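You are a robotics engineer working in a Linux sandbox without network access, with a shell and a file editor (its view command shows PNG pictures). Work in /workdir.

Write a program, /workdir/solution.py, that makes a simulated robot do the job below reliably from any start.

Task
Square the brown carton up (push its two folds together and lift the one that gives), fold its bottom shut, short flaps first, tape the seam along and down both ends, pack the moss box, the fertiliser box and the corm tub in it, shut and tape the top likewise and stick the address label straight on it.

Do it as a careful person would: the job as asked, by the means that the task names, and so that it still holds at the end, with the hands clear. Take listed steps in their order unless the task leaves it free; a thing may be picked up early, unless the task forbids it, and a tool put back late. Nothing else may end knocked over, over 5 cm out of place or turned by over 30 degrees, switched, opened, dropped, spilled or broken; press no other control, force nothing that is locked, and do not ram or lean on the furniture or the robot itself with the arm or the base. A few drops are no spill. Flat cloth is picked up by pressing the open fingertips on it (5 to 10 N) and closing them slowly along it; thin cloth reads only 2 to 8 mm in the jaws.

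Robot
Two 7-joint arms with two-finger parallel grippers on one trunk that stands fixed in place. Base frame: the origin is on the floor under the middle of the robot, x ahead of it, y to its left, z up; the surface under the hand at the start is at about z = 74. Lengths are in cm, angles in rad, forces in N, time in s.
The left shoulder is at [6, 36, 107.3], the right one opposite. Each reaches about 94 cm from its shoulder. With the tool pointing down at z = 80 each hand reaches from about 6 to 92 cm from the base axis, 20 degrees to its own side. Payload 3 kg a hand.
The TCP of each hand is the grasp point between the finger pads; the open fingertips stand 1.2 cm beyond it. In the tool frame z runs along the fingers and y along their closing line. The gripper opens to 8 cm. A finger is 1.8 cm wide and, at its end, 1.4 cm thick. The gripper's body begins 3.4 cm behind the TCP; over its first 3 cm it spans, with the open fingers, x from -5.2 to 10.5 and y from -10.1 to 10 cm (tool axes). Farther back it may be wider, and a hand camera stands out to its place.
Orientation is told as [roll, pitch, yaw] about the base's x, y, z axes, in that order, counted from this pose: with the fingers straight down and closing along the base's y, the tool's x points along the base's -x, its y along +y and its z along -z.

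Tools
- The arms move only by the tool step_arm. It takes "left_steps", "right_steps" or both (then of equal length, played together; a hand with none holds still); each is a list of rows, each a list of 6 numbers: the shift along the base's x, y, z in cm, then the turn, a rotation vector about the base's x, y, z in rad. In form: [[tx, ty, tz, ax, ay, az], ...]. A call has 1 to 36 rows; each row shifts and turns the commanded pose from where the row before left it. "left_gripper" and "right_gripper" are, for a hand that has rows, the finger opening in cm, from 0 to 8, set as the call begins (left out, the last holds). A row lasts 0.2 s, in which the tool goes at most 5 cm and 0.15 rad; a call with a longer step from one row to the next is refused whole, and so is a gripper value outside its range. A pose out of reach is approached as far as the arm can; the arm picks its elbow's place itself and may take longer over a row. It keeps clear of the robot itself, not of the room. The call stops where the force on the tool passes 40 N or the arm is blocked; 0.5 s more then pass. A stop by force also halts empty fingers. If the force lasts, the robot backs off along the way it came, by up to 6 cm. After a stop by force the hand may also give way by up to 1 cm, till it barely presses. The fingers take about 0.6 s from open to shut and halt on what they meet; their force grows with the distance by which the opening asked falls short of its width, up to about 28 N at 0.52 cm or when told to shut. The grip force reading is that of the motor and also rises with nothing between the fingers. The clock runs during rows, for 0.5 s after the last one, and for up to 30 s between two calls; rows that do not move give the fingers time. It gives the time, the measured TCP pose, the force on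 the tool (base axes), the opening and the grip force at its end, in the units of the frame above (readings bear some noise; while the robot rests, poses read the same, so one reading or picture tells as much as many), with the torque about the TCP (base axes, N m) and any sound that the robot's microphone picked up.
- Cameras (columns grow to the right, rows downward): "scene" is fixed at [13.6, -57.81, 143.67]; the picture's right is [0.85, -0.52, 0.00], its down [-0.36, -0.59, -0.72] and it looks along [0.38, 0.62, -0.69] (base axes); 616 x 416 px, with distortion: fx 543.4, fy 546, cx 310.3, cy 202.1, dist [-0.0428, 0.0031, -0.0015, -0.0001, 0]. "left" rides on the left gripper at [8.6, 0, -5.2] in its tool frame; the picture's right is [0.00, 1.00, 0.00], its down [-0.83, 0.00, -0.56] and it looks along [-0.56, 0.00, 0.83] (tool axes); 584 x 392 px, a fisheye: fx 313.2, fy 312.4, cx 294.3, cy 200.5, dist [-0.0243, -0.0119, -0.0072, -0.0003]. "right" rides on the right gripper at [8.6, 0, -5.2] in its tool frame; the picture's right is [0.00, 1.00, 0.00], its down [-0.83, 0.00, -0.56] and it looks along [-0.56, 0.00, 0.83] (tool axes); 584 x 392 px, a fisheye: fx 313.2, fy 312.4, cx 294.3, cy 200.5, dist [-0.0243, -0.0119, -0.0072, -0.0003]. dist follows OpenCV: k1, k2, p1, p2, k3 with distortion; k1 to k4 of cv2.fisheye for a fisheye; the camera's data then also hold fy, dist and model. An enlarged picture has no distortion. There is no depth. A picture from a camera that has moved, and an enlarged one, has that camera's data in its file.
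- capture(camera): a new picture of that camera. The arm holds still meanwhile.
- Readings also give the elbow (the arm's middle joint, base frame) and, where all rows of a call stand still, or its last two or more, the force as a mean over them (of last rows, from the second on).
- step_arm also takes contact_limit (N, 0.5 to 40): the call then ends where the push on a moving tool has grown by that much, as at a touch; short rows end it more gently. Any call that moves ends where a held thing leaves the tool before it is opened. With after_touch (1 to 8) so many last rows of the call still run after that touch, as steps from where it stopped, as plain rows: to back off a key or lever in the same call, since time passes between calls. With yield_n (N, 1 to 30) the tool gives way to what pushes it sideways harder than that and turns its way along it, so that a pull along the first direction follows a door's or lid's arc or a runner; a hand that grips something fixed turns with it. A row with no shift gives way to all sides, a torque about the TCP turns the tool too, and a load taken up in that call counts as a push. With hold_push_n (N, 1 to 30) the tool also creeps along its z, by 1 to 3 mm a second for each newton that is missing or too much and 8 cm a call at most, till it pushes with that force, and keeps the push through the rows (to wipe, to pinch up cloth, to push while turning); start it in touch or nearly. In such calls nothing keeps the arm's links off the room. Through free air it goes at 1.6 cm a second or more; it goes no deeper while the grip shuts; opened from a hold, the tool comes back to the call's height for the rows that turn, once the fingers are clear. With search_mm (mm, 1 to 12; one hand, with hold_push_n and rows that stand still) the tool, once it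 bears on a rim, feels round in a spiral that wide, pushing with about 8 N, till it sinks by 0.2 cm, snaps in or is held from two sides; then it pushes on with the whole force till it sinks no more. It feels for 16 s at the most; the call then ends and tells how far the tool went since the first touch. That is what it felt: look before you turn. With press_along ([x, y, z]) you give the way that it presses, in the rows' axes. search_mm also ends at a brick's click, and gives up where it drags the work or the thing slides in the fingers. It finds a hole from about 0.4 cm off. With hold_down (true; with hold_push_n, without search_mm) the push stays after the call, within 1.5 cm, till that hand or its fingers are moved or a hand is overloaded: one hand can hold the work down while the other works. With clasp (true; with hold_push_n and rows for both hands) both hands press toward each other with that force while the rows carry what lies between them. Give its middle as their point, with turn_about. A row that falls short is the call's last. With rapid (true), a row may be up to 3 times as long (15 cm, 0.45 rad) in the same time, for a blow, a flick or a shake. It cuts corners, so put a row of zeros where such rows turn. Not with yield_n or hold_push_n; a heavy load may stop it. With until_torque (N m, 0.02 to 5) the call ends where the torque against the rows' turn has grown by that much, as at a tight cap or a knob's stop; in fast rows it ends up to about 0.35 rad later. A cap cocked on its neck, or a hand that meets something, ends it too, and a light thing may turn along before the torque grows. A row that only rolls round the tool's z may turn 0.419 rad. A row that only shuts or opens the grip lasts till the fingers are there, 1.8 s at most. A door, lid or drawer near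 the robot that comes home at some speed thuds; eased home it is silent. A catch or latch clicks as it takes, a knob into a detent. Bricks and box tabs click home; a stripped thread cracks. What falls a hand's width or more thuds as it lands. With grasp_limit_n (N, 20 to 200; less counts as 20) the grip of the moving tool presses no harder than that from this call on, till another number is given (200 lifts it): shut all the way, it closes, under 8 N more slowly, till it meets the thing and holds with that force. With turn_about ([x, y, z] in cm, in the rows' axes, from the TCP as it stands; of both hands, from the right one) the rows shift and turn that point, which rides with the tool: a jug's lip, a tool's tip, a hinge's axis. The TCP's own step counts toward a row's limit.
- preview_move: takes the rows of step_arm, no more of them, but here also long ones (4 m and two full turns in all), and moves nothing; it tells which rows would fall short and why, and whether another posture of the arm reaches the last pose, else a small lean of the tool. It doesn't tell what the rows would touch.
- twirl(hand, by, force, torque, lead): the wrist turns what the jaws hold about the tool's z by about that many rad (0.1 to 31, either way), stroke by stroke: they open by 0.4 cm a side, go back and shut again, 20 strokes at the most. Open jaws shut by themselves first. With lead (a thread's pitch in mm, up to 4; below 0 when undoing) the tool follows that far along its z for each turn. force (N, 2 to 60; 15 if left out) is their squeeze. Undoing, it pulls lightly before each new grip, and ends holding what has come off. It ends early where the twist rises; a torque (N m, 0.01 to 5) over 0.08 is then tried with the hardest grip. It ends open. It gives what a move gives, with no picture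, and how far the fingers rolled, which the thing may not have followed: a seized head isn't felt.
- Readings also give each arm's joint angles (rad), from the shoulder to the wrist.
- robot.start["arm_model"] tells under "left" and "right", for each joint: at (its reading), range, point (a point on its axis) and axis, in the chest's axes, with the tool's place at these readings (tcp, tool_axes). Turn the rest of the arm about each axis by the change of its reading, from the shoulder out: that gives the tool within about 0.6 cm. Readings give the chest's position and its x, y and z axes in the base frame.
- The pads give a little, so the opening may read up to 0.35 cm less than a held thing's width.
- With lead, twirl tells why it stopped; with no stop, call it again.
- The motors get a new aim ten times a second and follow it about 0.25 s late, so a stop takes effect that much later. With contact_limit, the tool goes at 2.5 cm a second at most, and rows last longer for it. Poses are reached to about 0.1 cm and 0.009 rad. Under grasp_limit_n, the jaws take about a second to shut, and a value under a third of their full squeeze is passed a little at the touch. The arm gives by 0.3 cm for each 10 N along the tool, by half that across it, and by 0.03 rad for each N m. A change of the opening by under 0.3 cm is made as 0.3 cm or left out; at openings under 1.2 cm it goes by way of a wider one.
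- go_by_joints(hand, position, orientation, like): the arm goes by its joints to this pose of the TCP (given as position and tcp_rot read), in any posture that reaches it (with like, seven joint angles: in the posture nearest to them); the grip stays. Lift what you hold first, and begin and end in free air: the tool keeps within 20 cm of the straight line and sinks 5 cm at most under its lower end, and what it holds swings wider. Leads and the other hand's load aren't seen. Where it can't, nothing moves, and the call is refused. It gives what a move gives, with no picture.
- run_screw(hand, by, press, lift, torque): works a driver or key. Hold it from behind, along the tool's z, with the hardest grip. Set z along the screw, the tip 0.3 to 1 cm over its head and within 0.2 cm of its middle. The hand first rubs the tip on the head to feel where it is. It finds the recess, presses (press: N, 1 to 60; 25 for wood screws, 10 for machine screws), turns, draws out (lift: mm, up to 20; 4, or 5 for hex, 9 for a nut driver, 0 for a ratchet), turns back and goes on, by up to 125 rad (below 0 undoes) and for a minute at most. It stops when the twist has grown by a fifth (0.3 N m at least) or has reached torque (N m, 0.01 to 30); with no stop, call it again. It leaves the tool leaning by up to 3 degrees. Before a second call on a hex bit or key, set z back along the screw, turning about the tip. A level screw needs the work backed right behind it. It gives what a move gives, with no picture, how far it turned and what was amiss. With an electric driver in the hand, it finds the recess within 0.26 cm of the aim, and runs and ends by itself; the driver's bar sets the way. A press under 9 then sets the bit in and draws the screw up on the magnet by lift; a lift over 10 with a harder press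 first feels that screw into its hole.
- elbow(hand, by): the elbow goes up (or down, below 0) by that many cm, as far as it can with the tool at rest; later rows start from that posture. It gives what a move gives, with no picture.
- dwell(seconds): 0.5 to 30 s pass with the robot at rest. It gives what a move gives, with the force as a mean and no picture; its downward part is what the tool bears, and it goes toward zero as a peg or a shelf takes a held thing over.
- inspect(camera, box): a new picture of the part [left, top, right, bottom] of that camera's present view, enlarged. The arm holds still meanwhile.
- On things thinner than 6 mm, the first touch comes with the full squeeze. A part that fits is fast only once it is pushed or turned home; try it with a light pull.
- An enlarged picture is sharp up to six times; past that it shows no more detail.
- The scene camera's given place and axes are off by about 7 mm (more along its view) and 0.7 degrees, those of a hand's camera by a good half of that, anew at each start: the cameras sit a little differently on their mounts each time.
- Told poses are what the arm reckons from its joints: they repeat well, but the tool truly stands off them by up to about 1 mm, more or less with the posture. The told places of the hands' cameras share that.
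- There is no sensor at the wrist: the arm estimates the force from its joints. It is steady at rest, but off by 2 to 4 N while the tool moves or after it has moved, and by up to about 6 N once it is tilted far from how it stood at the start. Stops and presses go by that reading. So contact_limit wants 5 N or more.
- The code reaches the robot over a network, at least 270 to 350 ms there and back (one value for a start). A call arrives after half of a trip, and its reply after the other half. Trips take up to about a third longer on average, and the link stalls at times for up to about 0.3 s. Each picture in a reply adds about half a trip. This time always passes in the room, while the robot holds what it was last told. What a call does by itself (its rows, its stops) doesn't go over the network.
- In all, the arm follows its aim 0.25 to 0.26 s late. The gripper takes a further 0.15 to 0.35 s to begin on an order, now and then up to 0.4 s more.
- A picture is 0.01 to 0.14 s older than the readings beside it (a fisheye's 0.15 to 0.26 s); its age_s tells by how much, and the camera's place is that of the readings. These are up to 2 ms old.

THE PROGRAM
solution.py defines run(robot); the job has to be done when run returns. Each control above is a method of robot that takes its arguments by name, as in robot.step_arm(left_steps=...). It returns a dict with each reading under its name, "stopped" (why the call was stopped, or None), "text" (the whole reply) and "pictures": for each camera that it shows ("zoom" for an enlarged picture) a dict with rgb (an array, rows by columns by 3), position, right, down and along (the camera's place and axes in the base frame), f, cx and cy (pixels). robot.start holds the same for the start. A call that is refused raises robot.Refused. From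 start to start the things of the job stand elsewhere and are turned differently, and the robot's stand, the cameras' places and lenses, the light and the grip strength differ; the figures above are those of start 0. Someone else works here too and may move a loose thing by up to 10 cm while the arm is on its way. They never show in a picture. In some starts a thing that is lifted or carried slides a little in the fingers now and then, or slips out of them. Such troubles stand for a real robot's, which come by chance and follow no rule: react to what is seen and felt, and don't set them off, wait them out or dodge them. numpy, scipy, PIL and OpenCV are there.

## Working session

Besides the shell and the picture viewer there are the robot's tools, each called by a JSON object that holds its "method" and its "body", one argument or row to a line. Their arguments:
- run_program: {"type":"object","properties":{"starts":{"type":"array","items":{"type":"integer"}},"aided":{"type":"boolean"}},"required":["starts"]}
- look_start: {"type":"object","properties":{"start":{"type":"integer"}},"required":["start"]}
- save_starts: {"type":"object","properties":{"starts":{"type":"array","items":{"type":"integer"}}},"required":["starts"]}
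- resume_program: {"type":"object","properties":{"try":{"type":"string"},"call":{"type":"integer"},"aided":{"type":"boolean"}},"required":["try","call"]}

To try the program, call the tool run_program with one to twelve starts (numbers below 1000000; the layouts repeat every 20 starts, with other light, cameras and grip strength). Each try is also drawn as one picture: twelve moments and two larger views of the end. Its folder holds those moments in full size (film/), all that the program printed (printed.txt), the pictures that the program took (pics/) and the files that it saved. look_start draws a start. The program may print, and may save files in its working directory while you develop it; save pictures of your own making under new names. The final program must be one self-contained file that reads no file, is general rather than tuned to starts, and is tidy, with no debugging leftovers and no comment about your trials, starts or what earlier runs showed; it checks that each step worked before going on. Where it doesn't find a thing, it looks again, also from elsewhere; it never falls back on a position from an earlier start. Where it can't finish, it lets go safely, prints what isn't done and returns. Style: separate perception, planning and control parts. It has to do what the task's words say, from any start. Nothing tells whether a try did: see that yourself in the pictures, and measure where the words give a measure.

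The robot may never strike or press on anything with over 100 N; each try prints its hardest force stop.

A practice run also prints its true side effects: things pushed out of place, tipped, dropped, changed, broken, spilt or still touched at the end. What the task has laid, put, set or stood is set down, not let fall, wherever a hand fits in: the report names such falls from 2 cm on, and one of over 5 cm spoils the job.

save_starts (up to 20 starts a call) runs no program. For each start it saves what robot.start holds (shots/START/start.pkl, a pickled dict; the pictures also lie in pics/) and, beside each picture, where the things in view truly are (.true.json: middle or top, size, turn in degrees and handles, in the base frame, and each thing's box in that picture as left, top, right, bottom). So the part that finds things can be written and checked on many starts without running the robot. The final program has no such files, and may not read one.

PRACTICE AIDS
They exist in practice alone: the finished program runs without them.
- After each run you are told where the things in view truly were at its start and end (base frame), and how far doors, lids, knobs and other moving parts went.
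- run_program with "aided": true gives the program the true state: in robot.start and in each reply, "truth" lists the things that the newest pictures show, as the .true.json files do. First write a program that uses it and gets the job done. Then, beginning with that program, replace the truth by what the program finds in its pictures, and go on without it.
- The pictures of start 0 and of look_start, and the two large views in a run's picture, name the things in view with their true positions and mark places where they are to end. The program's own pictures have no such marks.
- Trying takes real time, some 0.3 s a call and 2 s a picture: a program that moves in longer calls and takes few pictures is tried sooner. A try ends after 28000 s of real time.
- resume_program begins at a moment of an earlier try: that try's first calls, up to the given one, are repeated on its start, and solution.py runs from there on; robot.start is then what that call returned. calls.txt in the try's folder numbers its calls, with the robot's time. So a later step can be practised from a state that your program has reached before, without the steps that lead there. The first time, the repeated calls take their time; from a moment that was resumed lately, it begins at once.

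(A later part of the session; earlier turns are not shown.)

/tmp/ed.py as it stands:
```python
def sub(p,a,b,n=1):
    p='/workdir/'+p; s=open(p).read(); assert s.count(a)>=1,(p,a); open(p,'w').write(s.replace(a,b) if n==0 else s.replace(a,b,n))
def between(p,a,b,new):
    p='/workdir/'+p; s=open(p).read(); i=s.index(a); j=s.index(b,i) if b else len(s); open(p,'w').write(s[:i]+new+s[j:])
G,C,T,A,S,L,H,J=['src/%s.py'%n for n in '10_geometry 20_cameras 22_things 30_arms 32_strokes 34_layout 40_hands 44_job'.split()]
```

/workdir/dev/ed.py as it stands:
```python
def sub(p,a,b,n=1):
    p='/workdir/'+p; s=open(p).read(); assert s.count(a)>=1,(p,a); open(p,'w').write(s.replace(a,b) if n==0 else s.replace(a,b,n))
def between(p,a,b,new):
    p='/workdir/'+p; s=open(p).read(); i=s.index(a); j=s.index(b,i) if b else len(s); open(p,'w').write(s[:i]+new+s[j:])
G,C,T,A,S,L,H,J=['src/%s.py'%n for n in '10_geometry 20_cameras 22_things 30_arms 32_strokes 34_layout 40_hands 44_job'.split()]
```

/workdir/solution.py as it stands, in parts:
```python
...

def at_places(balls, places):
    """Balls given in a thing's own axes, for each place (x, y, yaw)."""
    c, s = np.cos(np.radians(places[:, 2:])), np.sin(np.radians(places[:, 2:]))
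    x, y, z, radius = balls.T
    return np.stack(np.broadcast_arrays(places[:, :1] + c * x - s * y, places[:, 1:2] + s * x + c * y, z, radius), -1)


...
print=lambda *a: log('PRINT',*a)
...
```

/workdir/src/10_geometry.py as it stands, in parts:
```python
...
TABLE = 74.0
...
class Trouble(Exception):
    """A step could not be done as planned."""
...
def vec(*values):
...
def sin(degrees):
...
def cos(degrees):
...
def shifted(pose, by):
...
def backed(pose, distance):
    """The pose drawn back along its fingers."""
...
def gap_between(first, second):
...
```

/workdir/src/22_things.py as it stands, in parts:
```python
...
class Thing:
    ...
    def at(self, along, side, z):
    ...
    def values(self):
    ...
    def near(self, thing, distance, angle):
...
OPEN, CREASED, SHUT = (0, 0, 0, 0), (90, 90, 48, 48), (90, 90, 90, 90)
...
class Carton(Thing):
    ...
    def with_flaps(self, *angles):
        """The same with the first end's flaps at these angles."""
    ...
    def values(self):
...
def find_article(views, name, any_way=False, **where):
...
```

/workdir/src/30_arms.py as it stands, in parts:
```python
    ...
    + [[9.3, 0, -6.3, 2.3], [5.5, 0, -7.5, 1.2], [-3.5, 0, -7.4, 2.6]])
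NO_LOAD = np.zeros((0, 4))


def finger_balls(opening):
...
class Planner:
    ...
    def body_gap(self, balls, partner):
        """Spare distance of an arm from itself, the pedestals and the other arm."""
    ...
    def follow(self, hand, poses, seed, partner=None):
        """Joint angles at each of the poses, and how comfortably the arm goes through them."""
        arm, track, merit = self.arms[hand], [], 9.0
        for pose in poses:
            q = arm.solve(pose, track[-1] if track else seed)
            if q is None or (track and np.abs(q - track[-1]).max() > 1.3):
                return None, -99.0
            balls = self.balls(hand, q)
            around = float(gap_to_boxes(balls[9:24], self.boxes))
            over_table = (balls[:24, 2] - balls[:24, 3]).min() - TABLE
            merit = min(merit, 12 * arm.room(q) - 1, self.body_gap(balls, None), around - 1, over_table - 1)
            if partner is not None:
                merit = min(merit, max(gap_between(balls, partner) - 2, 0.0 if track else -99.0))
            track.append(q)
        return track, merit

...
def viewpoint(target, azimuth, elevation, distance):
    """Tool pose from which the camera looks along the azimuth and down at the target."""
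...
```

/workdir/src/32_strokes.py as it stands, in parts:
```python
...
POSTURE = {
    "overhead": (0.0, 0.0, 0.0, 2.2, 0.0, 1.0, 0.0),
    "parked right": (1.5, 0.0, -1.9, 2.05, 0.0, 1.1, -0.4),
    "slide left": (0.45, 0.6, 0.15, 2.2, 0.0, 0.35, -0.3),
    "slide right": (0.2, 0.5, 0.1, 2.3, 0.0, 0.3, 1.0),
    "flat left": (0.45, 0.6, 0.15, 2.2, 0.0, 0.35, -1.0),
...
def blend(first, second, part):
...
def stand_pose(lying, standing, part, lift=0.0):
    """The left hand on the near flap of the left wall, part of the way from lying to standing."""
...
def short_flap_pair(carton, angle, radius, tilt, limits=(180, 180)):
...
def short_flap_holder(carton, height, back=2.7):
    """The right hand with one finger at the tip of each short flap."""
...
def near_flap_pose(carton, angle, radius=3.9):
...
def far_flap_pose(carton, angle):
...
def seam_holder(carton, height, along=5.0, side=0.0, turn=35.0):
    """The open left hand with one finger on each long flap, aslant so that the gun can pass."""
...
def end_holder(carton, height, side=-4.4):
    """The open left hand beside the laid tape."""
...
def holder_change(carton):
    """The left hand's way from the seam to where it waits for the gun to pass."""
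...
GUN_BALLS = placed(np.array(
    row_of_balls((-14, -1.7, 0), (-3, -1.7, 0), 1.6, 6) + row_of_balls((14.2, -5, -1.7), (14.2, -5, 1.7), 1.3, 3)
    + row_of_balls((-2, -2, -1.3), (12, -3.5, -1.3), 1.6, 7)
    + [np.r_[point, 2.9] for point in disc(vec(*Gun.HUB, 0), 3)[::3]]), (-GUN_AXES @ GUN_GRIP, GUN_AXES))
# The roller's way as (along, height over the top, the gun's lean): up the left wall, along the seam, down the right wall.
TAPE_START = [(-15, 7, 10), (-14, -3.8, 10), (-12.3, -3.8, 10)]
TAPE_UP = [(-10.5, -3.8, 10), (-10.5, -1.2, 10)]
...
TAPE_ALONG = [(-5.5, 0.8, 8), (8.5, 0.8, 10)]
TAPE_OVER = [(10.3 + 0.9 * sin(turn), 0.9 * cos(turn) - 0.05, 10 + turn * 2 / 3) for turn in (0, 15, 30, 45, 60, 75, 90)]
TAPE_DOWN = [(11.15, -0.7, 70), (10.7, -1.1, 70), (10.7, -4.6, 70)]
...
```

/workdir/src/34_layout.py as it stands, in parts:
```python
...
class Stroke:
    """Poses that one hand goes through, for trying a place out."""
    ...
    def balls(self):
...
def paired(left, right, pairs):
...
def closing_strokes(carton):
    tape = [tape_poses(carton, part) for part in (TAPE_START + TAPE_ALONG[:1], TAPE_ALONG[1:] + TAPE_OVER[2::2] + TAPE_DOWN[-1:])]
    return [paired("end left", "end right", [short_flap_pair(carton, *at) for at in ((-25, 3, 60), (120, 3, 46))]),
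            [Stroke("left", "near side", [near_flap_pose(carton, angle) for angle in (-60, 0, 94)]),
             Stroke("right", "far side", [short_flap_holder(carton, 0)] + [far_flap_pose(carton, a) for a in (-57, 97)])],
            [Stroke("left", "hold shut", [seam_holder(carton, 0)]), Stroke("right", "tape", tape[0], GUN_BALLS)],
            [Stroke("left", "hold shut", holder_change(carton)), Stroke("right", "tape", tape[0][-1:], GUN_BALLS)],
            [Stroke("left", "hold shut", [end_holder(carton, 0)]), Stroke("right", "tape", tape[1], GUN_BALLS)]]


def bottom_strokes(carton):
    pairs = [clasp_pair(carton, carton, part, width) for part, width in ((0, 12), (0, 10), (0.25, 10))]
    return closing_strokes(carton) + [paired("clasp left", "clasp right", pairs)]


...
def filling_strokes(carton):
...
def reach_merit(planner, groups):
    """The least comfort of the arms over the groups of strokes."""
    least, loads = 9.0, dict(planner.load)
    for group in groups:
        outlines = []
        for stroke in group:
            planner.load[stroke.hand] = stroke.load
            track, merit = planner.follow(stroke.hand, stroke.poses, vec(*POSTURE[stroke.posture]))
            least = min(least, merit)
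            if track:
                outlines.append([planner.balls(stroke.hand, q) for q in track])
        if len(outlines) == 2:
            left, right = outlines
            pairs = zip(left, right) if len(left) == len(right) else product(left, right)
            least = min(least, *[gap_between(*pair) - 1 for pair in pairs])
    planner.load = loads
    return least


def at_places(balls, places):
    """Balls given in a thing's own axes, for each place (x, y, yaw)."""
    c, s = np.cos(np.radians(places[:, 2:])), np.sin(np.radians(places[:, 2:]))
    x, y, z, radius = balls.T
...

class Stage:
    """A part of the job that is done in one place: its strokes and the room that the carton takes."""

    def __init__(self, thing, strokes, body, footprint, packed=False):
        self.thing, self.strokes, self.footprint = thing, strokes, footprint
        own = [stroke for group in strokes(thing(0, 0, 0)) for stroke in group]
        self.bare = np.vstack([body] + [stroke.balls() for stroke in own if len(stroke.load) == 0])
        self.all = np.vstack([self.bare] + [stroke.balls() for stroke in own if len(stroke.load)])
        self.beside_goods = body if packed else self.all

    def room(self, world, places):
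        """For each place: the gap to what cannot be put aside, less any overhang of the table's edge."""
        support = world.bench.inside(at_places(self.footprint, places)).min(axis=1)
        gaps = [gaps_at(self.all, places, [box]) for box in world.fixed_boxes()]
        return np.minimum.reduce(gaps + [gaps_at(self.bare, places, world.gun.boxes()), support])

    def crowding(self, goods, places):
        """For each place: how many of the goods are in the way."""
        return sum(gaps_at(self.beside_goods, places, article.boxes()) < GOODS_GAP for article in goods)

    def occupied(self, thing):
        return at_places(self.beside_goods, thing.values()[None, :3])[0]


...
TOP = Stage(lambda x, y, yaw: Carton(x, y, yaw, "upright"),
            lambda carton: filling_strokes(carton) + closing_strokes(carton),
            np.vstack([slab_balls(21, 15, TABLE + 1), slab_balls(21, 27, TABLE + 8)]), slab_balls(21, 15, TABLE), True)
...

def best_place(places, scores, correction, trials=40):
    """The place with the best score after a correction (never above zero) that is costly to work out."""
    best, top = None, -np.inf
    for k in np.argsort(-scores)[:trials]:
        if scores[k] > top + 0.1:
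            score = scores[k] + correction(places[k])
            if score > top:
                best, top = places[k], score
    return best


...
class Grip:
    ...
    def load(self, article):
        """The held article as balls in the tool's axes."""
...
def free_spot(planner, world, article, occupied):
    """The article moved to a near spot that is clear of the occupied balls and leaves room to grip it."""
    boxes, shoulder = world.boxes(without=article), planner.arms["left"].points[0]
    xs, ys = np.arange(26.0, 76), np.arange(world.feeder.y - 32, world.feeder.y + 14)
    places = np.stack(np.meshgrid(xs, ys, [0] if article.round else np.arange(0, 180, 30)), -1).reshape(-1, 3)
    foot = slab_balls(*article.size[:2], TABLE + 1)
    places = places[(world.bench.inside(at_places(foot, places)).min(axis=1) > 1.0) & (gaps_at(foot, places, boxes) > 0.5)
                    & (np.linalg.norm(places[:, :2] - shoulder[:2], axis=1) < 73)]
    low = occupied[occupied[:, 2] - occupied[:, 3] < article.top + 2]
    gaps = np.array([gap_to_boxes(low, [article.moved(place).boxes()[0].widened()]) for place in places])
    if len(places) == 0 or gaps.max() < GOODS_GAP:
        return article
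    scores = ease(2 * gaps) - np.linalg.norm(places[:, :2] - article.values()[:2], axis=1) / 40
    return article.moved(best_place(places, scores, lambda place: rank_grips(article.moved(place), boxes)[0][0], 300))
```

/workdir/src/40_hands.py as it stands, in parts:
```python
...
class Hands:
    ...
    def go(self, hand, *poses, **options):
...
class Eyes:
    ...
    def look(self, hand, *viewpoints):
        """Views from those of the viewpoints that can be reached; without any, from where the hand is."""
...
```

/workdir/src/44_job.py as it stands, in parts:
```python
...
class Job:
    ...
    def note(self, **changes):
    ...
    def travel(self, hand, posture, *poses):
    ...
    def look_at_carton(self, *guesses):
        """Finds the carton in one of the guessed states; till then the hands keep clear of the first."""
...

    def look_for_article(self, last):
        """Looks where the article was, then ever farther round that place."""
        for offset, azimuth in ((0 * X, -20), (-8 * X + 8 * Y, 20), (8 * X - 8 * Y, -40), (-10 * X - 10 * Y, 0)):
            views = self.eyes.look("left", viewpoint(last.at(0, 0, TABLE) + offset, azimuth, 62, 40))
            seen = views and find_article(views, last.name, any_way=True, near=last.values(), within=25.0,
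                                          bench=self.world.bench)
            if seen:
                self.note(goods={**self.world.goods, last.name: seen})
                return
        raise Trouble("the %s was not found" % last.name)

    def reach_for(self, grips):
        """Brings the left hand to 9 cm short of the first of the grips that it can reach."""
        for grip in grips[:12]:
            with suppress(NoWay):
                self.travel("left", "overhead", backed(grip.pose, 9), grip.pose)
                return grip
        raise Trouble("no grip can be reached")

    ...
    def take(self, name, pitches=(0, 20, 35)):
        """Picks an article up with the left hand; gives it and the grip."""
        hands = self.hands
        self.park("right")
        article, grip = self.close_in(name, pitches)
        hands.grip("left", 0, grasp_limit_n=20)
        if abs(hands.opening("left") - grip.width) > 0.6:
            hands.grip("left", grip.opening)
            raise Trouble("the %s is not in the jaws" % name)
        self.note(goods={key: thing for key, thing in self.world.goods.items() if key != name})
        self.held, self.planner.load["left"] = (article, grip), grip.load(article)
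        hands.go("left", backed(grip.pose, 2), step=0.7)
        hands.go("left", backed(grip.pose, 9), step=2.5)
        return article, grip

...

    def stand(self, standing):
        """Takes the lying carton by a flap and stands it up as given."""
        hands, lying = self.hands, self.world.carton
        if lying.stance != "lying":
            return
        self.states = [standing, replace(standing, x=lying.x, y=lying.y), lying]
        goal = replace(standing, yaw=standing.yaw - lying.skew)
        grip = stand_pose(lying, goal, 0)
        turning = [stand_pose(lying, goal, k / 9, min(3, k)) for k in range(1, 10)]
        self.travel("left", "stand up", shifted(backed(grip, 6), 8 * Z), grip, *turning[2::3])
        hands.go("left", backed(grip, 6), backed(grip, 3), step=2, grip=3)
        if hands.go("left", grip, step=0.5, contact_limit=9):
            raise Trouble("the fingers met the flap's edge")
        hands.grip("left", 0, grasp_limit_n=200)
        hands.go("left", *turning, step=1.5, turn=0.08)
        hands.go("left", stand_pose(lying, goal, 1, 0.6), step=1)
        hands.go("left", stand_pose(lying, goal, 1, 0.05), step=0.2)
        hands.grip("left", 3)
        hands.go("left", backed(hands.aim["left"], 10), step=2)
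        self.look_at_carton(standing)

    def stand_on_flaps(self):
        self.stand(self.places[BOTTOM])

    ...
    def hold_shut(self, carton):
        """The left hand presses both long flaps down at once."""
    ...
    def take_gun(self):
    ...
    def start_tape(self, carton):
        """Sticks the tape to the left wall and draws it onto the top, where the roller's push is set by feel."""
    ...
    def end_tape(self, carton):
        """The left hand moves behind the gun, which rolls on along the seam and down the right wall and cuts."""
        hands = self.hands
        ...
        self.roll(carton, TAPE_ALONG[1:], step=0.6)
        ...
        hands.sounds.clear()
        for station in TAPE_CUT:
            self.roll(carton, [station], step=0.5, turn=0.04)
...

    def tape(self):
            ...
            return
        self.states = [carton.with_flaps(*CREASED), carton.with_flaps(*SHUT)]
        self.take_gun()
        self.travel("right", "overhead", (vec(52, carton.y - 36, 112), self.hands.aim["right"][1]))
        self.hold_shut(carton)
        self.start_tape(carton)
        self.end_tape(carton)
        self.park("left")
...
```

```bash
cd /workdir && cat > /tmp/ed1.py <<'E'
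exec(open('/workdir/dev/ed.py').read())
sub(S,'TAPE_START = [(-15, 7, 10), (-14, -3.8, 10), (-12.3, -3.8, 10)]','TAPE_START = [(-13.5, 4, 10), (-13.3, -3.8, 10), (-12.3, -3.8, 10)]')
between(S,'TAPE_OVER = ','TAPE_CUT','''# Past the right corner the roller only grazes the carton; pressed there, it would jam and prise the jaws open.
TAPE_OVER = [(10.3 + radius * sin(turn), radius * cos(turn) - 0.05, 10 + turn / 2)
             for turn, radius in ((0, 0.9), (22, 0.9), (45, 1.0), (68, 1.15), (90, 1.25))]
TAPE_DOWN = [(11.45, -1.3, 62), (10.75, -1.8, 68), (10.7, -4.6, 70)]
''')
sub(L,'TAPE_OVER[2::2] + TAPE_DOWN[-1:]','TAPE_OVER[2::2] + TAPE_DOWN[-1:]')
sub(A,'merit = min(merit, 12 * arm.room(q) - 1, self.body_gap(balls, None), around - 1, over_table - 1)',
 'unstretched = 8 * (q[3] - STRAIGHT_ELBOW)\n            merit = min(merit, 12 * arm.room(q) - 1, unstretched, self.body_gap(balls, None), around - 1, over_table - 1)')
sub(A,'NO_LOAD = np.zeros((0, 4))\n','NO_LOAD = np.zeros((0, 4))\nSTRAIGHT_ELBOW = 0.55  # rad\n')
between(L,'    least, loads = 9.0, dict(planner.load)','class Stage','''    least, loads = 9.0, dict(planner.load)
    for group in groups:
        outlines = []
        for stroke in group:
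            planner.load[stroke.hand] = stroke.load
            track, merit = planner.follow(stroke.hand, stroke.poses, vec(*POSTURE[stroke.posture]))
            least = min(least, merit)
            if track:
                outlines.append([planner.balls(stroke.hand, q) for q in track])
        if len(outlines) == 2:
            left, right = outlines
            pairs = zip(left, right) if len(left) == len(right) else product(left, right)
            least = min(least, *[gap_between(*pair) - 1 for pair in pairs])
        if least < -20:
            break
    planner.load = loads
    return least


''')
sub(L,'correction, trials=40):','correction, trials=500):')
sub(L,'[0][0], 300)','[0][0])')
between(L,'    return [paired("end left", "end right", [short_flap_pair(carton, *at)','def bottom_strokes','''    return [[Stroke("left", "hold shut", [seam_holder(carton, 0)]), Stroke("right", "tape", tape[0], GUN_BALLS)],
            [Stroke("left", "hold shut", holder_change(carton)), Stroke("right", "tape", tape[0][-1:], GUN_BALLS)],
            [Stroke("left", "hold shut", [end_holder(carton, 0)]), Stroke("right", "tape", tape[1], GUN_BALLS)],
            paired("end left", "end right", [short_flap_pair(carton, *at) for at in ((-25, 3, 60), (120, 3, 46))]),
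            [Stroke("left", "near side", [near_flap_pose(carton, angle) for angle in (-60, 0, 94)]),
             Stroke("right", "far side", [short_flap_holder(carton, 0)] + [far_flap_pose(carton, a) for a in (-57, 97)])]]


''')
sub(L,'filling_strokes(carton) + closing_strokes(carton)','closing_strokes(carton) + filling_strokes(carton)')

between(J,'    def look_for_article','    def reach_for','''    def look_for_article(self, last):
        """Looks where the article was, then ever farther round that place; more views then tell how it rests."""
        for offset, azimuth in ((0 * X, -20), (-8 * X + 8 * Y, 20), (8 * X - 8 * Y, -40), (-10 * X - 10 * Y, 0)):
            views = self.eyes.look("left", viewpoint(last.at(0, 0, TABLE) + offset, azimuth, 62, 40))
            seen = views and find_article(views, last.name, True, near=last.values(), within=25.0, bench=self.world.bench)
            if seen:
                views += self.eyes.look("left", *[viewpoint(seen.at(0, 0, TABLE), side, 50, 32) for side in (50, -70)])
                seen = find_article(views, last.name, True, near=seen.values(), within=5.0) or seen
                self.note(goods={**self.world.goods, last.name: seen})
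                return
        raise Trouble("the %s was not found" % last.name)

''')
sub(J,'''            hands.grip("left", grip.opening)
            raise''','''            hands.grip("left", grip.opening)
            self.lost = article
            raise''')
between(J,'    def stand(self, standing):','    def stand_on_flaps','''    def carry_by_flap(self, grip, way, standing):
        """Takes the carton by a flap, leads that through the poses of the way and sets it down standing as given."""
        hands = self.hands
        self.travel("left", "stand up", shifted(backed(grip, 6), 8 * Z), grip, *way[2::3])
        hands.go("left", backed(grip, 6), backed(grip, 3), step=2, grip=3)
        if hands.go("left", grip, step=0.5, contact_limit=9):
            raise Trouble("the fingers met the flap's edge")
        hands.grip("left", 0, grasp_limit_n=200)
        hands.go("left", *way, step=1.5, turn=0.08)
        hands.go("left", stand_pose(standing, standing, 1, 0.6), step=1)
        hands.go("left", stand_pose(standing, standing, 1, 0.05), step=0.2)
        hands.grip("left", 3)
        hands.go("left", backed(hands.aim["left"], 10), step=2)

    def stand(self, goal):
        """Stands the lying carton up at the goal, or takes it there if it stands elsewhere."""
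        for _ in range(3):
            carton = self.world.carton
            aim = replace(goal, yaw=goal.yaw - carton.skew)
            if carton.stance == "lying":
                grip, way = stand_pose(carton, aim, 0), [stand_pose(carton, aim, k / 9, min(3, k)) for k in range(1, 10)]
            elif not carton.near(goal, 2.5, 8):
                places = [blend(carton, aim, k / 2) for k in range(3)]
                grip, way = stand_pose(carton, carton, 1), [stand_pose(place, place, 1, 0.6) for place in places]
            else:
                return
            self.states = [goal, replace(goal, x=carton.x, y=carton.y), carton]
            self.carry_by_flap(grip, way, aim)
            self.look_at_carton(*self.states)
        if self.world.carton.stance == "lying":
            raise Trouble("the carton does not stand")

''')
sub(J,'''        self.states = [carton.with_flaps(*CREASED), carton.with_flaps(*SHUT)]
        self.take_gun()
        self.travel("right", "overhead", (vec(52, carton.y - 36, 112), self.hands.aim["right"][1]))
        self.hold_shut(carton)
        self.start_tape(carton)
''','''        self.states = [carton]
        self.take_gun()
        self.travel("right", "overhead", (vec(52, carton.y - 36, 112), self.hands.aim["right"][1]))
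        self.hold_shut(carton)
        self.start_tape(carton)
        self.states = [carton.with_flaps(*CREASED), carton.with_flaps(*SHUT)]
''')
E
python3 /tmp/ed1.py; cat fk; ls dev; ./fk 2>&1 | cut -c1-200
```

```text
cd /workdir; OMP_NUM_THREADS=1 python3 dev/fake.py $* 2>&1 | sed 's/fold_long_flaps.arms40-44 1.2@...//; s/take_label.fixedl 0.4@... stick_label.arms48-48 -1.7@...//' | cut -c1-420
base.py
body.py
cam.py
e1.py
e2.py
e3.py
e4.py
ed.py
fake.py
g.py
kin.py
lib.py
off.py
p1.py
plan.py
r1.py
r2.py
s1.py
s2.py
start16.py
t1.py
tail.py
tile.py
Traceback (most recent call last):
  File "/workdir/dev/fake.py", line 2, in <module>
    exec(open('/workdir/dev/lib.py').read())
    ~~~~^^^^^^^^^^^^^^^^^^^^^^^^^^^^^^^^^^^^
  File "<string>", line 2, in <module>
  File "/workdir/src/34_layout.py", line 108, in <module>
    SQUARING = Stage(FlatCarton, squaring_strokes, slab_balls(FlatCarton.LENGTH, FlatCarton.WIDTH, TABLE + 0.6),
                                                   ^^^^^^^^^^
NameError: name 'slab_balls' is not defined
```

```bash
cd /workdir && python3 - <<'E'
exec(open('/workdir/dev/ed.py').read())
s=open('/workdir/solution.py').read(); i=s.index('def at_places'); j=s.index('class Stage')
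print(s[i:j]); sub(L,'class Stage',s[i:j]+'class Stage')
E
git init -q . 2>/dev/null; printf 'runs\nshots\nstart0\n*.png\n' > .gitignore; git add src dev build sm fk lg >/dev/null 2>&1; git commit -qm wip 2>&1 | tail -1; ./fk 2>&1 | cut -c1-230
```

```text
def at_places(balls, places):
    """Balls given in a thing's own axes, for each place (x, y, yaw)."""
    c, s = np.cos(np.radians(places[:, 2:])), np.sin(np.radians(places[:, 2:]))
    x, y, z, radius = balls.T
    return np.stack(np.broadcast_arrays(places[:, :1] + c * x - s * y, places[:, 1:2] + s * x + c * y, z, radius), -1)


def gaps_at(balls, places, boxes):
    """For each place: the gap from the balls to the boxes, which are less sure sideways than in height."""
    boxes = [box.widened() for box in boxes]
    top = max(box.corners()[:, 2].max() for box in boxes)
    balls = balls[balls[:, 2] - balls[:, 3] < top + 4]
    if len(balls) == 0:
        return np.full(len(places), 99.0)
    return np.concatenate([gap_to_boxes(at_places(balls, part), boxes)
                           for part in np.array_split(places, len(places) // 100 + 1)])


def slab_balls(length, width, z):
    """Points that cover a level rectangle."""
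    xs, ys = [np.linspace(-size / 2, size / 2, int(size / 2.5) + 2) for size in (length, width)]
    points = level_grid(xs, ys, z).reshape(-1, 3)
    return np.c_[points, np.zeros(len(points))]



bash: line 340: git: command not found
0:[ 51. -14. -91.] [ 42. -14. -91.] [ 51. -14. -91.] [ 44. -14. -86.] calls 474 robot 1115s cpu 12s  put_gun_back/fixedr 1.5@458 
1:[ 50. -20. -91.] [ 51. -20. -91.] [ 51. -20. -91.] [ 48. -26. -91.] calls 521 robot 1230s cpu 14s  
2:[ 48. -14. -91.] [  52.  -16. -101.] [ 46. -14. -96.] [ 42. -14. -86.] calls 509 robot 1206s cpu 18s  put_gun_back/IKr -9.0@462 put_gun_back/roomr 0.5@457 close_in/rooml 0.6@117 take/rooml 0.7@137 
8:[ 50.  -9. -91.] [ 48.  -9. -81.] [ 50.  -9. -91.] [ 46.  -9. -91.] calls 506 robot 1182s cpu 21s slide/roomr 1.4@194  
13:[ 51. -19. -86.] [ 51. -19. -86.] [ 52. -21. -91.] [ 51. -21. -86.] calls 495 robot 1166s cpu 17s  close_in/fixedl 1.5@118 take/fixedl 1.5@129 
14:[ 48. -21. -91.] [ 36. -18. -81.] [ 45. -24. -96.] [ 36. -18. -76.] calls 562 robot 1353s cpu 30s slide/fixedr 0.2@200 slide/roomr 1.2@202 fold_long_flaps/arms40-44 1.1@406 put_gun_back/fixedr 1.4@458 
17:[ 50.  -9. -96.] [ 38.  -9. -91.] [ 50.  -8. -91.] [ 40. -11. -96.] calls 475 robot 1121s cpu 13s fold_long_flaps/arms40-20 1.5@402  close_in/rooml 0.5@117 take/rooml 0.7@137 close_in/fixedl 1.0@118 take/fixedl 0.6@137 
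19:[ 51. -15. -91.] [ 45. -10. -86.] [ 52. -15. -91.] [ 46. -15. -81.] calls 500 robot 1165s cpu 38s close_in/fixedl 0.9@118 take/fixedl 0.9@129 set_down/fixedl 1.0@154 let_go_of/fixedl 0.6@143  
```

```bash
cd /workdir && rm -f .gitignore; mkdir -p bak && cp -r src bak/src_$(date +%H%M); ./build
```

```text
smoke ok
```

{"method": "run_program", "body": {
  "starts": [102,107,108,109,110,114],
  "aided": true
}}

```text
start 102: the program ran to its end; ended at 837 s after 356 calls; force stops 2, the hardest at 43 N; side effects: none; picture: runs/079_start102/film.png
truly, at the start (base frame, cm): brown carton middle [36.2, -9.4, 74.2], turned -55.0 degrees; moss box middle [33.6, 20.3, 76.0], turned 119.0 degrees; brown carton inside top [32.9, -11.6, 80.8], turned -55.0 degrees; fertiliser box middle [39.5, 9.3, 75.5], turned -134.0 degrees; corm tub middle [29.9, 9.4, 76.6], turned -114.0 degrees; address label middle [49.5, 16.5, 81.5], turned -100.0 degrees; label feeder middle [53.5, 15.8, 77.7], turned -100.0 degrees; brown carton back top flap middle [50.0, -15.5, 75.0], turned to 0.0 degrees (shut 90.0, open 0.0); brown carton back wall middle [43.6, -20.0, 75.0], turned to 178.0 degrees (shut 90.0, open 0.0); brown carton right bottom flap middle [39.4, -27.2, 74.4], turned to -0.0 degrees (shut 90.0, open 0.0); brown carton back bottom flap middle [37.1, -24.5, 75.0], turned to 0.0 degrees (shut 90.0, open 0.0); green tape gun middle [44.8, -42.8, 76.9], turned -15.0 degrees; brown carton front top flap middle [42.6, -4.9, 74.2], turned to 0.0 degrees (shut 90.0, open 0.0); carton leaflet middle [76.4, -2.9, 87.3], turned -95.0 degrees; brown carton left top flap middle [40.3, -2.2, 74.8], turned to 0.0 degrees (shut 90.0, open 0.0); brown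 carton left wall middle [34.2, -6.5, 74.8], turned to 2.0 degrees (shut 90.0, open 0.0)
truly, at the end (base frame, cm): brown carton middle [56.3, -20.0, 78.7], turned -106.0 degrees; moss box middle [33.6, 20.3, 76.0], turned 119.0 degrees; fertiliser box middle [42.6, 13.8, 75.5], turned -132.0 degrees; corm tub middle [29.9, 9.4, 76.6], turned -114.0 degrees; address label middle [49.5, 16.5, 81.5], turned -100.0 degrees; square post middle [58.3, -59.5, 83.2], turned -90.0 degrees; square post middle [51.7, -59.5, 83.2], turned -90.0 degrees; post holder middle [55.0, -59.5, 75.4], turned -90.0 degrees; seedling pot middle [43.0, -59.5, 78.0], turned -170.0 degrees; green tape gun middle [44.9, -42.7, 76.9], turned -15.0 degrees; lamp leaflet middle [73.9, -79.0, 87.3], turned -90.0 degrees; brown carton right top flap middle [47.0, -28.1, 86.2], turned to -0.0 degrees (shut 90.0, open 0.0); brown carton left top flap middle [52.7, -8.6, 86.2], turned to 1.5 degrees (shut 90.0, open 0.0); label feeder middle [53.5, 15.8, 77.7], turned -100.0 degrees; seedling pot middle [34.5, -59.5, 78.0], turned 170.0 degrees; lamp bar middle [55.5, -79.0, 74.7], turned -90.0 degrees
truly, parts that move: brown carton back top flap turns from 90 (shut) to 0 (open) degrees: 0 at the start, -0.8 to 3 on the way, 0.2 at the end; brown carton back wall turns from 90 (shut) to 0 (open) degrees: 178 at the start, 45 to 178 on the way, 92.3 at the end; brown carton right bottom flap turns from 90 (shut) to 0 (open) degrees: -0 at the start, -0 to 134 on the way, 89.9 at the end; brown carton back bottom flap turns from 90 (shut) to 0 (open) degrees: 0 at the start, -1 to 90.4 on the way, 89.9 at the end; brown carton front top flap turns from 90 (shut) to 0 (open) degrees: 0 at the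 start, 0 to 15.1 on the way, 5.5 at the end; brown carton left top flap turns from 90 (shut) to 0 (open) degrees: 0 at the start, -4.4 to 2.7 on the way, 1.5 at the end; brown carton left wall turns from 90 (shut) to 0 (open) degrees: 2 at the start, 2 to 135 on the way, 87.7 at the end; brown carton right top flap turns from 90 (shut) to 0 (open) degrees: -0 at the start, -0 to -0 on the way, -0 at the end

start 107: the program ran to its end; ended at 829 s after 356 calls; force stops 0; side effects: none; picture: runs/079_start107/film.png
truly, at the start (base frame, cm): brown carton middle [55.2, -8.5, 74.2], turned -73.0 degrees; moss box middle [51.0, 20.8, 76.0], turned -87.0 degrees; brown carton inside top [51.4, -9.7, 80.8], turned -73.0 degrees; fertiliser box middle [61.6, 10.1, 75.5], turned -97.0 degrees; corm tub middle [54.1, 10.5, 76.6], turned 101.0 degrees; address label middle [67.7, 13.8, 81.5], turned -92.0 degrees; brown carton right wall middle [60.1, -24.3, 74.4], turned to 2.0 degrees (shut 90.0, open 0.0); brown carton back wall middle [59.0, -20.9, 75.0], turned to 178.0 degrees (shut 90.0, open 0.0); brown carton right top flap middle [67.2, -22.1, 74.4], turned to -0.0 degrees (shut 90.0, open 0.0); green tape gun middle [64.8, -40.6, 76.9], turned -14.0 degrees; brown carton back top flap middle [66.6, -18.6, 75.0], turned to 0.0 degrees (shut 90.0, open 0.0); brown carton right bottom flap middle [52.9, -26.5, 74.4], turned to -0.0 degrees (shut 90.0, open 0.0); brown carton back bottom flap middle [51.5, -23.3, 75.0], turned to 0.0 degrees (shut 90.0, open 0.0); brown carton front top flap middle [62.7, -6.2, 74.2], turned to 0.0 degrees (shut 90.0, open 0.0); brown carton front bottom flap middle [47.6, -10.9, 74.2], turned to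 0.0 degrees (shut 90.0, open 0.0); brown carton left wall middle [54.1, -5.2, 74.8], turned to 2.0 degrees (shut 90.0, open 0.0)
truly, at the end (base frame, cm): brown carton middle [46.4, -10.4, 85.1], turned -84.0 degrees; moss box middle [51.0, 20.8, 76.0], turned -87.0 degrees; brown carton inside top [53.0, -9.7, 89.1], turned -84.0 degrees; fertiliser box middle [61.6, 10.1, 75.5], turned -97.0 degrees; corm tub middle [59.9, 17.8, 76.6], turned 101.0 degrees; address label middle [67.7, 13.8, 81.5], turned -92.0 degrees; square post middle [71.7, -59.5, 83.2], turned -90.0 degrees; seedling pot middle [54.5, -59.5, 78.0], turned 170.0 degrees; seedling pot middle [63.0, -59.5, 78.0], turned -170.0 degrees; square post middle [78.3, -59.5, 83.2], turned -90.0 degrees; light module middle [49.6, -65.2, 74.9], turned 90.0 degrees; green tape gun middle [64.9, -40.5, 76.9], turned -14.0 degrees; brown carton left bottom flap middle [52.2, -3.2, 89.3], turned to 90.0 degrees (shut 90.0, open 0.0); post holder middle [75.0, -59.5, 75.4], turned -90.0 degrees; brown carton left wall middle [52.0, 0.1, 85.1], turned to 87.4 degrees (shut 90.0, open 0.0); pot saucer middle [52.5, -79.0, 75.7], turned -90.0 degrees
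truly, parts that move: brown carton right wall turns from 90 (shut) to 0 (open) degrees: 2 at the start, 2 to 135 on the way, 87.4 at the end; brown carton back wall turns from 90 (shut) to 0 (open) degrees: 178 at the start, 45 to 178 on the way, 92.6 at the end; brown carton right top flap turns from 90 (shut) to 0 (open) degrees: -0 at the start, -0 to 1.4 on the way, 1.3 at the end; brown carton back top flap turns from 90 (shut) to 0 (open) degrees: 0 at the start, -0.9 to 4 on the way, -0 at the end; brown carton right bottom flap turns from 90 (shut) to 0 (open) degrees: -0 at the start, -0 to 134 on the way, 90 at the end; brown carton back bottom flap turns from 90 (shut) to 0 (open) degrees: 0 at the start, -1.6 to 90.4 on the way, 90.1 at the end; brown carton front top flap turns from 90 (shut) to 0 (open) degrees: 0 at the start, -0.1 to 13.2 on the way, 4.5 at the end; brown carton front bottom flap turns from 90 (shut) to 0 (open) degrees: 0 at the start, 0 to 90.4 on the way, 90.4 at the end

start 108: the program ran to its end; ended at 931 s after 392 calls; force stops 4, the hardest at 48 N; side effects: none; picture: runs/079_start108/film.png
truly, at the start (base frame, cm): brown carton middle [38.4, -1.8, 74.2], turned -97.0 degrees; moss box middle [41.9, 27.0, 76.0], turned 51.0 degrees; brown carton inside top [34.4, -1.3, 80.8], turned -97.0 degrees; fertiliser box middle [46.9, 14.4, 75.5], turned 150.0 degrees; corm tub middle [34.7, 15.5, 76.6], turned -114.0 degrees; address label middle [56.6, 24.0, 81.5], turned -94.0 degrees; brown carton back top flap middle [44.6, -15.7, 75.0], turned to 0.0 degrees (shut 90.0, open 0.0); label feeder middle [60.6, 23.7, 77.7], turned -94.0 degrees; brown carton front top flap middle [46.2,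 -2.8, 74.2], turned to 0.0 degrees (shut 90.0, open 0.0); brown carton back wall middle [36.7, -14.7, 75.0], turned to 178.0 degrees (shut 90.0, open 0.0); brown carton left top flap middle [46.2, 0.7, 74.8], turned to 0.0 degrees (shut 90.0, open 0.0); green tape gun middle [48.8, -37.5, 76.9], turned -14.0 degrees; carton leaflet middle [80.3, -2.9, 87.3], turned -93.0 degrees; brown carton left wall middle [38.8, 1.7, 74.8], turned to 2.0 degrees (shut 90.0, open 0.0); brown carton back bottom flap middle [28.9, -13.7, 75.0], turned to 0.0 degrees (shut 90.0, open 0.0); brown carton front bottom flap middle [30.5, -0.8, 74.2], turned to 0.0 degrees (shut 90.0, open 0.0)
truly, at the end (base frame, cm): brown carton middle [62.7, -8.5, 78.7], turned -103.0 degrees; moss box middle [41.9, 27.0, 76.0], turned 51.0 degrees; fertiliser box middle [63.6, 4.5, 75.5], turned -180.0 degrees; corm tub middle [34.7, 15.5, 76.6], turned -114.0 degrees; address label middle [56.6, 24.0, 81.5], turned -94.0 degrees; square post middle [56.7, -54.5, 83.2], turned -90.0 degrees; square post middle [63.3, -54.5, 83.2], turned -90.0 degrees; seedling pot middle [48.0, -54.5, 78.0], turned -170.0 degrees; post holder middle [60.0, -54.5, 75.4], turned -90.0 degrees; seedling pot middle [39.5, -54.5, 78.0], turned 170.0 degrees; green tape gun middle [48.9, -37.4, 76.9], turned -14.0 degrees; lamp bar middle [60.5, -74.0, 74.7], turned -90.0 degrees; lamp leaflet middle [78.9, -74.0, 87.3], turned -90.0 degrees; lamp base middle [49.5, -74.0, 75.9], turned -90.0 degrees; light module middle [34.6, -60.2, 74.9], turned 90.0 degrees; brown carton left top flap middle [58.5, 2.7, 86.2], turned to -1.3 degrees (shut 90.0, open 0.0)
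truly, parts that move: brown carton back top flap turns from 90 (shut) to 0 (open) degrees: 0 at the start, -1 to 3.8 on the way, 2.3 at the end; brown carton front top flap turns from 90 (shut) to 0 (open) degrees: 0 at the start, 0 to 13.4 on the way, 3.8 at the end; brown carton back wall turns from 90 (shut) to 0 (open) degrees: 178 at the start, 45 to 178 on the way, 92.5 at the end; brown carton left top flap turns from 90 (shut) to 0 (open) degrees: 0 at the start, -4.5 to 2.7 on the way, -1.3 at the end; brown carton left wall turns from 90 (shut) to 0 (open) degrees: 2 at the start, 2 to 135 on the way, 87.5 at the end; brown carton back bottom flap turns from 90 (shut) to 0 (open) degrees: 0 at the start, -2.6 to 90.4 on the way, 89.9 at the end; brown carton front bottom flap turns from 90 (shut) to 0 (open) degrees: 0 at the start, 0 to 90.4 on the way, 90.2 at the end; brown carton left bottom flap turns from 90 (shut) to 0 (open) degrees: 0 at the start, -4.5 to 134.2 on the way, 89.9 at the end

start 109: the program ran to its end; ended at 814 s after 343 calls; force stops 1, the hardest at 46 N; side effects: none; picture: runs/079_start109/film.png
truly, at the start (base frame, cm): brown carton middle [51.9, -22.1, 74.2], turned -58.0 degrees; moss box middle [47.4, 4.2, 76.0], turned 81.0 degrees; brown carton inside top [48.6, -24.2, 80.8], turned -58.0 degrees; fertiliser box middle [57.8, -1.6, 75.5], turned 92.0 degrees; corm tub middle [44.3, -5.1, 76.6], turned -100.0 degrees; address label middle [66.8, 1.7, 81.5], turned -83.0 degrees; brown carton back bottom flap middle [52.2, -37.3, 75.0], turned to 0.0 degrees (shut 90.0, open 0.0); brown carton right bottom flap middle [54.4, -40.0, 74.4], turned to -0.0 degrees (shut 90.0, open 0.0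); brown carton back wall middle [58.9, -33.1, 75.0], turned to 178.0 degrees (shut 90.0, open 0.0); brown carton front bottom flap middle [45.3, -26.3, 74.2], turned to 0.0 degrees (shut 90.0, open 0.0); brown carton left bottom flap middle [43.7, -23.1, 74.8], turned to 0.0 degrees (shut 90.0, open 0.0); green tape gun middle [59.2, -52.4, 76.9], turned -5.0 degrees; brown carton back top flap middle [65.5, -28.9, 75.0], turned to 0.0 degrees (shut 90.0, open 0.0); brown carton left wall middle [50.1, -19.1, 74.8], turned to 2.0 degrees (shut 90.0, open 0.0); label feeder middle [70.7, 2.2, 77.7], turned -83.0 degrees; brown carton front top flap middle [58.6, -17.9, 74.2], turned to 0.0 degrees (shut 90.0, open 0.0)
truly, at the end (base frame, cm): brown carton middle [62.6, -18.9, 78.7], turned -100.0 degrees; moss box middle [47.4, 4.2, 76.0], turned 81.0 degrees; fertiliser box middle [57.8, -1.6, 75.5], turned 92.0 degrees; corm tub middle [57.9, 7.7, 76.6], turned -101.0 degrees; address label middle [66.8, 1.7, 81.5], turned -83.0 degrees; green tape gun middle [59.3, -52.3, 76.9], turned -5.0 degrees; square post middle [66.7, -74.5, 83.2], turned -90.0 degrees; square post middle [73.3, -74.5, 83.2], turned -90.0 degrees; seedling pot middle [58.0, -74.5, 78.0], turned -170.0 degrees; seedling pot middle [49.5, -74.5, 78.0], turned 170.0 degrees; brown carton right top flap middle [54.1, -27.9, 86.2], turned to -0.0 degrees (shut 90.0, open 0.0); post holder middle [70.0, -74.5, 75.4], turned -90.0 degrees; brown carton left top flap middle [57.8, -7.8, 86.2], turned to -1.5 degrees (shut 90.0, open 0.0); brown carton right wall middle [54.1, -27.9, 78.7], turned to 87.8 degrees (shut 90.0, open 0.0); light module middle [44.6, -80.2, 74.9], turned 90.0 degrees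; brown carton back top flap middle [49.4, -16.9, 86.6], turned to 0.1 degrees (shut 90.0, open 0.0)
truly, parts that move: brown carton back bottom flap turns from 90 (shut) to 0 (open) degrees: 0 at the start, -1 to 90.4 on the way, 90 at the end; brown carton right bottom flap turns from 90 (shut) to 0 (open) degrees: -0 at the start, -0 to 133.8 on the way, 89.9 at the end; brown carton back wall turns from 90 (shut) to 0 (open) degrees: 178 at the start, 45.1 to 178 on the way, 92.2 at the end; brown carton front bottom flap turns from 90 (shut) to 0 (open) degrees: 0 at the start, 0 to 90.4 on the way, 90.2 at the end; brown carton left bottom flap turns from 90 (shut) to 0 (open) degrees: 0 at the start, -4.6 to 133.6 on the way, 89.9 at the end; brown carton back top flap turns from 90 (shut) to 0 (open) degrees: 0 at the start, -1 to 4 on the way, 0.1 at the end; brown carton left wall turns from 90 (shut) to 0 (open) degrees: 2 at the start, 2 to 134.9 on the way, 87.8 at the end; brown carton front top flap turns from 90 (shut) to 0 (open) degrees: 0 at the start, 0 to 14.4 on the way, 5.3 at the end

start 110: the program ran to its end; ended at 1495 s after 606 calls; force stops 3, the hardest at 46 N; side effects: none; picture: runs/079_start110/film.png
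truly, at the start (base frame, cm): brown carton middle [49.3, -2.5, 74.2], turned -106.0 degrees; moss box middle [50.3, 25.3, 76.0], turned -130.0 degrees; brown carton inside top [45.5, -1.4, 80.8], turned -106.0 degrees; fertiliser box middle [63.0, 21.7, 75.5], turned 89.0 degrees; corm tub middle [54.1, 15.0, 76.6], turned 19.0 degrees; address label middle [70.0, 21.9, 81.5], turned -79.0 degrees; brown carton back top flap middle [53.3, -17.2, 75.0], turned to 0.0 degrees (shut 90.0, open 0.0); brown carton front top flap middle [56.9, -4.7, 74.2], turned to 0.0 degrees (shut 90.0, open 0.0); brown carton left top flap middle [57.4, -1.2, 74.8], turned to 0.0 degrees (shut 90.0, open 0.0); brown carton right top flap middle [52.0, -20.4, 74.4], turned to -0.0 degrees (shut 90.0, open 0.0); brown carton back wall middle [45.7, -15.0, 75.0], turned to 178.0 degrees (shut 90.0, open 0.0); brown carton left wall middle [50.2, 0.9, 74.8], turned to 2.0 degrees (shut 90.0, open 0.0); label feeder middle [74.0, 22.7, 77.7], turned -79.0 degrees; brown carton right wall middle [44.7, -18.4, 74.4], turned to 2.0 degrees (shut 90.0, open 0.0); carton leaflet middle [86.7, -9.3, 87.3], turned -89.0 degrees; brown carton back bottom flap middle [38.1, -12.8, 75.0], turned to 0.0 degrees (shut 90.0, open 0.0)
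truly, at the end (base frame, cm): brown carton middle [55.5, -9.0, 78.7], turned -98.0 degrees; address label middle [45.6, -7.5, 83.5], turned 171.0 degrees; square post middle [66.7, -54.5, 83.2], turned -90.0 degrees; square post middle [73.3, -54.5, 83.2], turned -90.0 degrees; seedling pot middle [58.0, -54.5, 78.0], turned -170.0 degrees; seedling pot middle [49.5, -54.5, 78.0], turned 170.0 degrees; light module middle [44.6, -60.2, 74.9], turned 90.0 degrees; post holder middle [70.0, -54.5, 75.4], turned -90.0 degrees; lamp base middle [59.5, -74.0, 75.9], turned -90.0 degrees; green tape gun middle [56.7, -36.7, 76.9], turned 6.0 degrees; pot saucer middle [47.5, -74.0, 75.7], turned -90.0 degrees; lamp bar middle [70.5, -74.0, 74.7], turned -90.0 degrees; brown carton left top flap middle [50.0, -1.6, 82.9], turned to 89.9 degrees (shut 90.0, open 0.0); brown carton left wall middle [50.3, 1.7, 78.7], turned to 87.0 degrees (shut 90.0, open 0.0); lamp leaflet middle [88.9, -74.0, 87.3], turned -90.0 degrees; brown carton back top flap middle [45.5, -8.3, 83.3], turned to 90.3 degrees (shut 90.0, open 0.0)
truly, parts that move: brown carton back top flap turns from 90 (shut) to 0 (open) degrees: 0 at the start, -99 to 90.4 on the way, 90.3 at the end; brown carton front top flap turns from 90 (shut) to 0 (open) degrees: 0 at the start, -97.9 to 90.4 on the way, 90.2 at the end; brown carton left top flap turns from 90 (shut) to 0 (open) degrees: 0 at the start, -4.3 to 113.3 on the way, 89.9 at the end; brown carton right top flap turns from 90 (shut) to 0 (open) degrees: -0 at the start, -0 to 99.2 on the way, 89.9 at the end; brown carton back wall turns from 90 (shut) to 0 (open) degrees: 178 at the start, 45.1 to 178 on the way, 93 at the end; brown carton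 left wall turns from 90 (shut) to 0 (open) degrees: 2 at the start, 2 to 134.9 on the way, 87 at the end; brown carton right wall turns from 90 (shut) to 0 (open) degrees: 2 at the start, 2 to 134.9 on the way, 87 at the end; brown carton back bottom flap turns from 90 (shut) to 0 (open) degrees: 0 at the start, -2.4 to 90.4 on the way, 90 at the end

start 114: the program ran to its end; ended at 934 s after 408 calls; force stops 2, the hardest at 41 N; side effects: none; picture: runs/079_start114/film.png
truly, at the start (base frame, cm): brown carton middle [37.9, -23.9, 74.2], turned -55.0 degrees; moss box middle [31.7, 4.7, 76.0], turned -91.0 degrees; brown carton inside top [34.6, -26.2, 80.8], turned -55.0 degrees; fertiliser box middle [43.8, 6.3, 75.5], turned 71.0 degrees; corm tub middle [32.1, -3.0, 76.6], turned -58.0 degrees; address label middle [51.1, -1.9, 81.5], turned -90.0 degrees; label feeder middle [55.1, -2.0, 77.7], turned -90.0 degrees; green tape gun middle [43.7, -53.6, 76.9], turned 14.0 degrees; brown carton back wall middle [45.3, -34.6, 75.0], turned to 178.0 degrees (shut 90.0, open 0.0); brown carton right bottom flap middle [41.2, -41.8, 74.4], turned to -0.0 degrees (shut 90.0, open 0.0); brown carton back top flap middle [51.8, -30.1, 75.0], turned to 0.0 degrees (shut 90.0, open 0.0); brown carton back bottom flap middle [38.8, -39.1, 75.0], turned to 0.0 degrees (shut 90.0, open 0.0); brown carton left top flap middle [42.0, -16.8, 74.8], turned to 0.0 degrees (shut 90.0, open 0.0); carton leaflet middle [75.7, -26.9, 87.3], turned -100.0 degrees; brown carton front top flap middle [44.3, -19.4, 74.2], turned to 0.0 degrees (shut 90.0, open 0.0); square post middle [51.7, -74.5, 83.2], turned -90.0 degrees
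truly, at the end (base frame, cm): brown carton middle [56.2, -25.3, 78.7], turned -114.0 degrees; moss box middle [65.7, 8.7, 76.0], turned -90.0 degrees; fertiliser box middle [43.8, 6.3, 75.5], turned 71.0 degrees; corm tub middle [50.9, 8.3, 76.6], turned -88.0 degrees; address label middle [51.1, -1.9, 81.5], turned -90.0 degrees; square post middle [58.3, -74.5, 83.2], turned -90.0 degrees; square post middle [51.7, -74.5, 83.2], turned -90.0 degrees; green tape gun middle [43.6, -53.2, 76.9], turned 15.0 degrees; brown carton right top flap middle [45.9, -32.1, 86.2], turned to -0.0 degrees (shut 90.0, open 0.0); post holder middle [55.0, -74.5, 75.4], turned -90.0 degrees; brown carton left top flap middle [54.2, -13.4, 86.2], turned to -1.4 degrees (shut 90.0, open 0.0); seedling pot middle [43.0, -74.5, 78.0], turned -170.0 degrees; brown carton front top flap middle [56.0, -25.2, 86.6], turned to 5.3 degrees (shut 90.0, open 0.0); brown carton back top flap middle [43.8, -20.2, 86.6], turned to -1.2 degrees (shut 90.0, open 0.0); label feeder middle [55.1, -2.0, 77.7], turned -90.0 degrees; brown carton right wall middle [45.9, -32.1, 78.7], turned to 88.0 degrees (shut 90.0, open 0.0)
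truly, parts that move: brown carton back wall turns from 90 (shut) to 0 (open) degrees: 178 at the start, 45.3 to 178 on the way, 92 at the end; brown carton right bottom flap turns from 90 (shut) to 0 (open) degrees: -0 at the start, -0 to 133.8 on the way, 89.8 at the end; brown carton back top flap turns from 90 (shut) to 0 (open) degrees: 0 at the start, -3.6 to 3.8 on the way, -1.2 at the end; brown carton back bottom flap turns from 90 (shut) to 0 (open) degrees: 0 at the start, -1.2 to 90.4 on the way, 89.9 at the end; brown carton left top flap turns from 90 (shut) to 0 (open) degrees: 0 at the start, -4.5 to 2.7 on the way, -1.4 at the end; brown carton front top flap turns from 90 (shut) to 0 (open) degrees: 0 at the start, 0 to 15.2 on the way, 5.3 at the end; brown carton front bottom flap turns from 90 (shut) to 0 (open) degrees: 0 at the start, -0.3 to 90.4 on the way, 90.2 at the end; brown carton left bottom flap turns from 90 (shut) to 0 (open) degrees: 0 at the start, -4.6 to 133.7 on the way, 89.8 at the end
```

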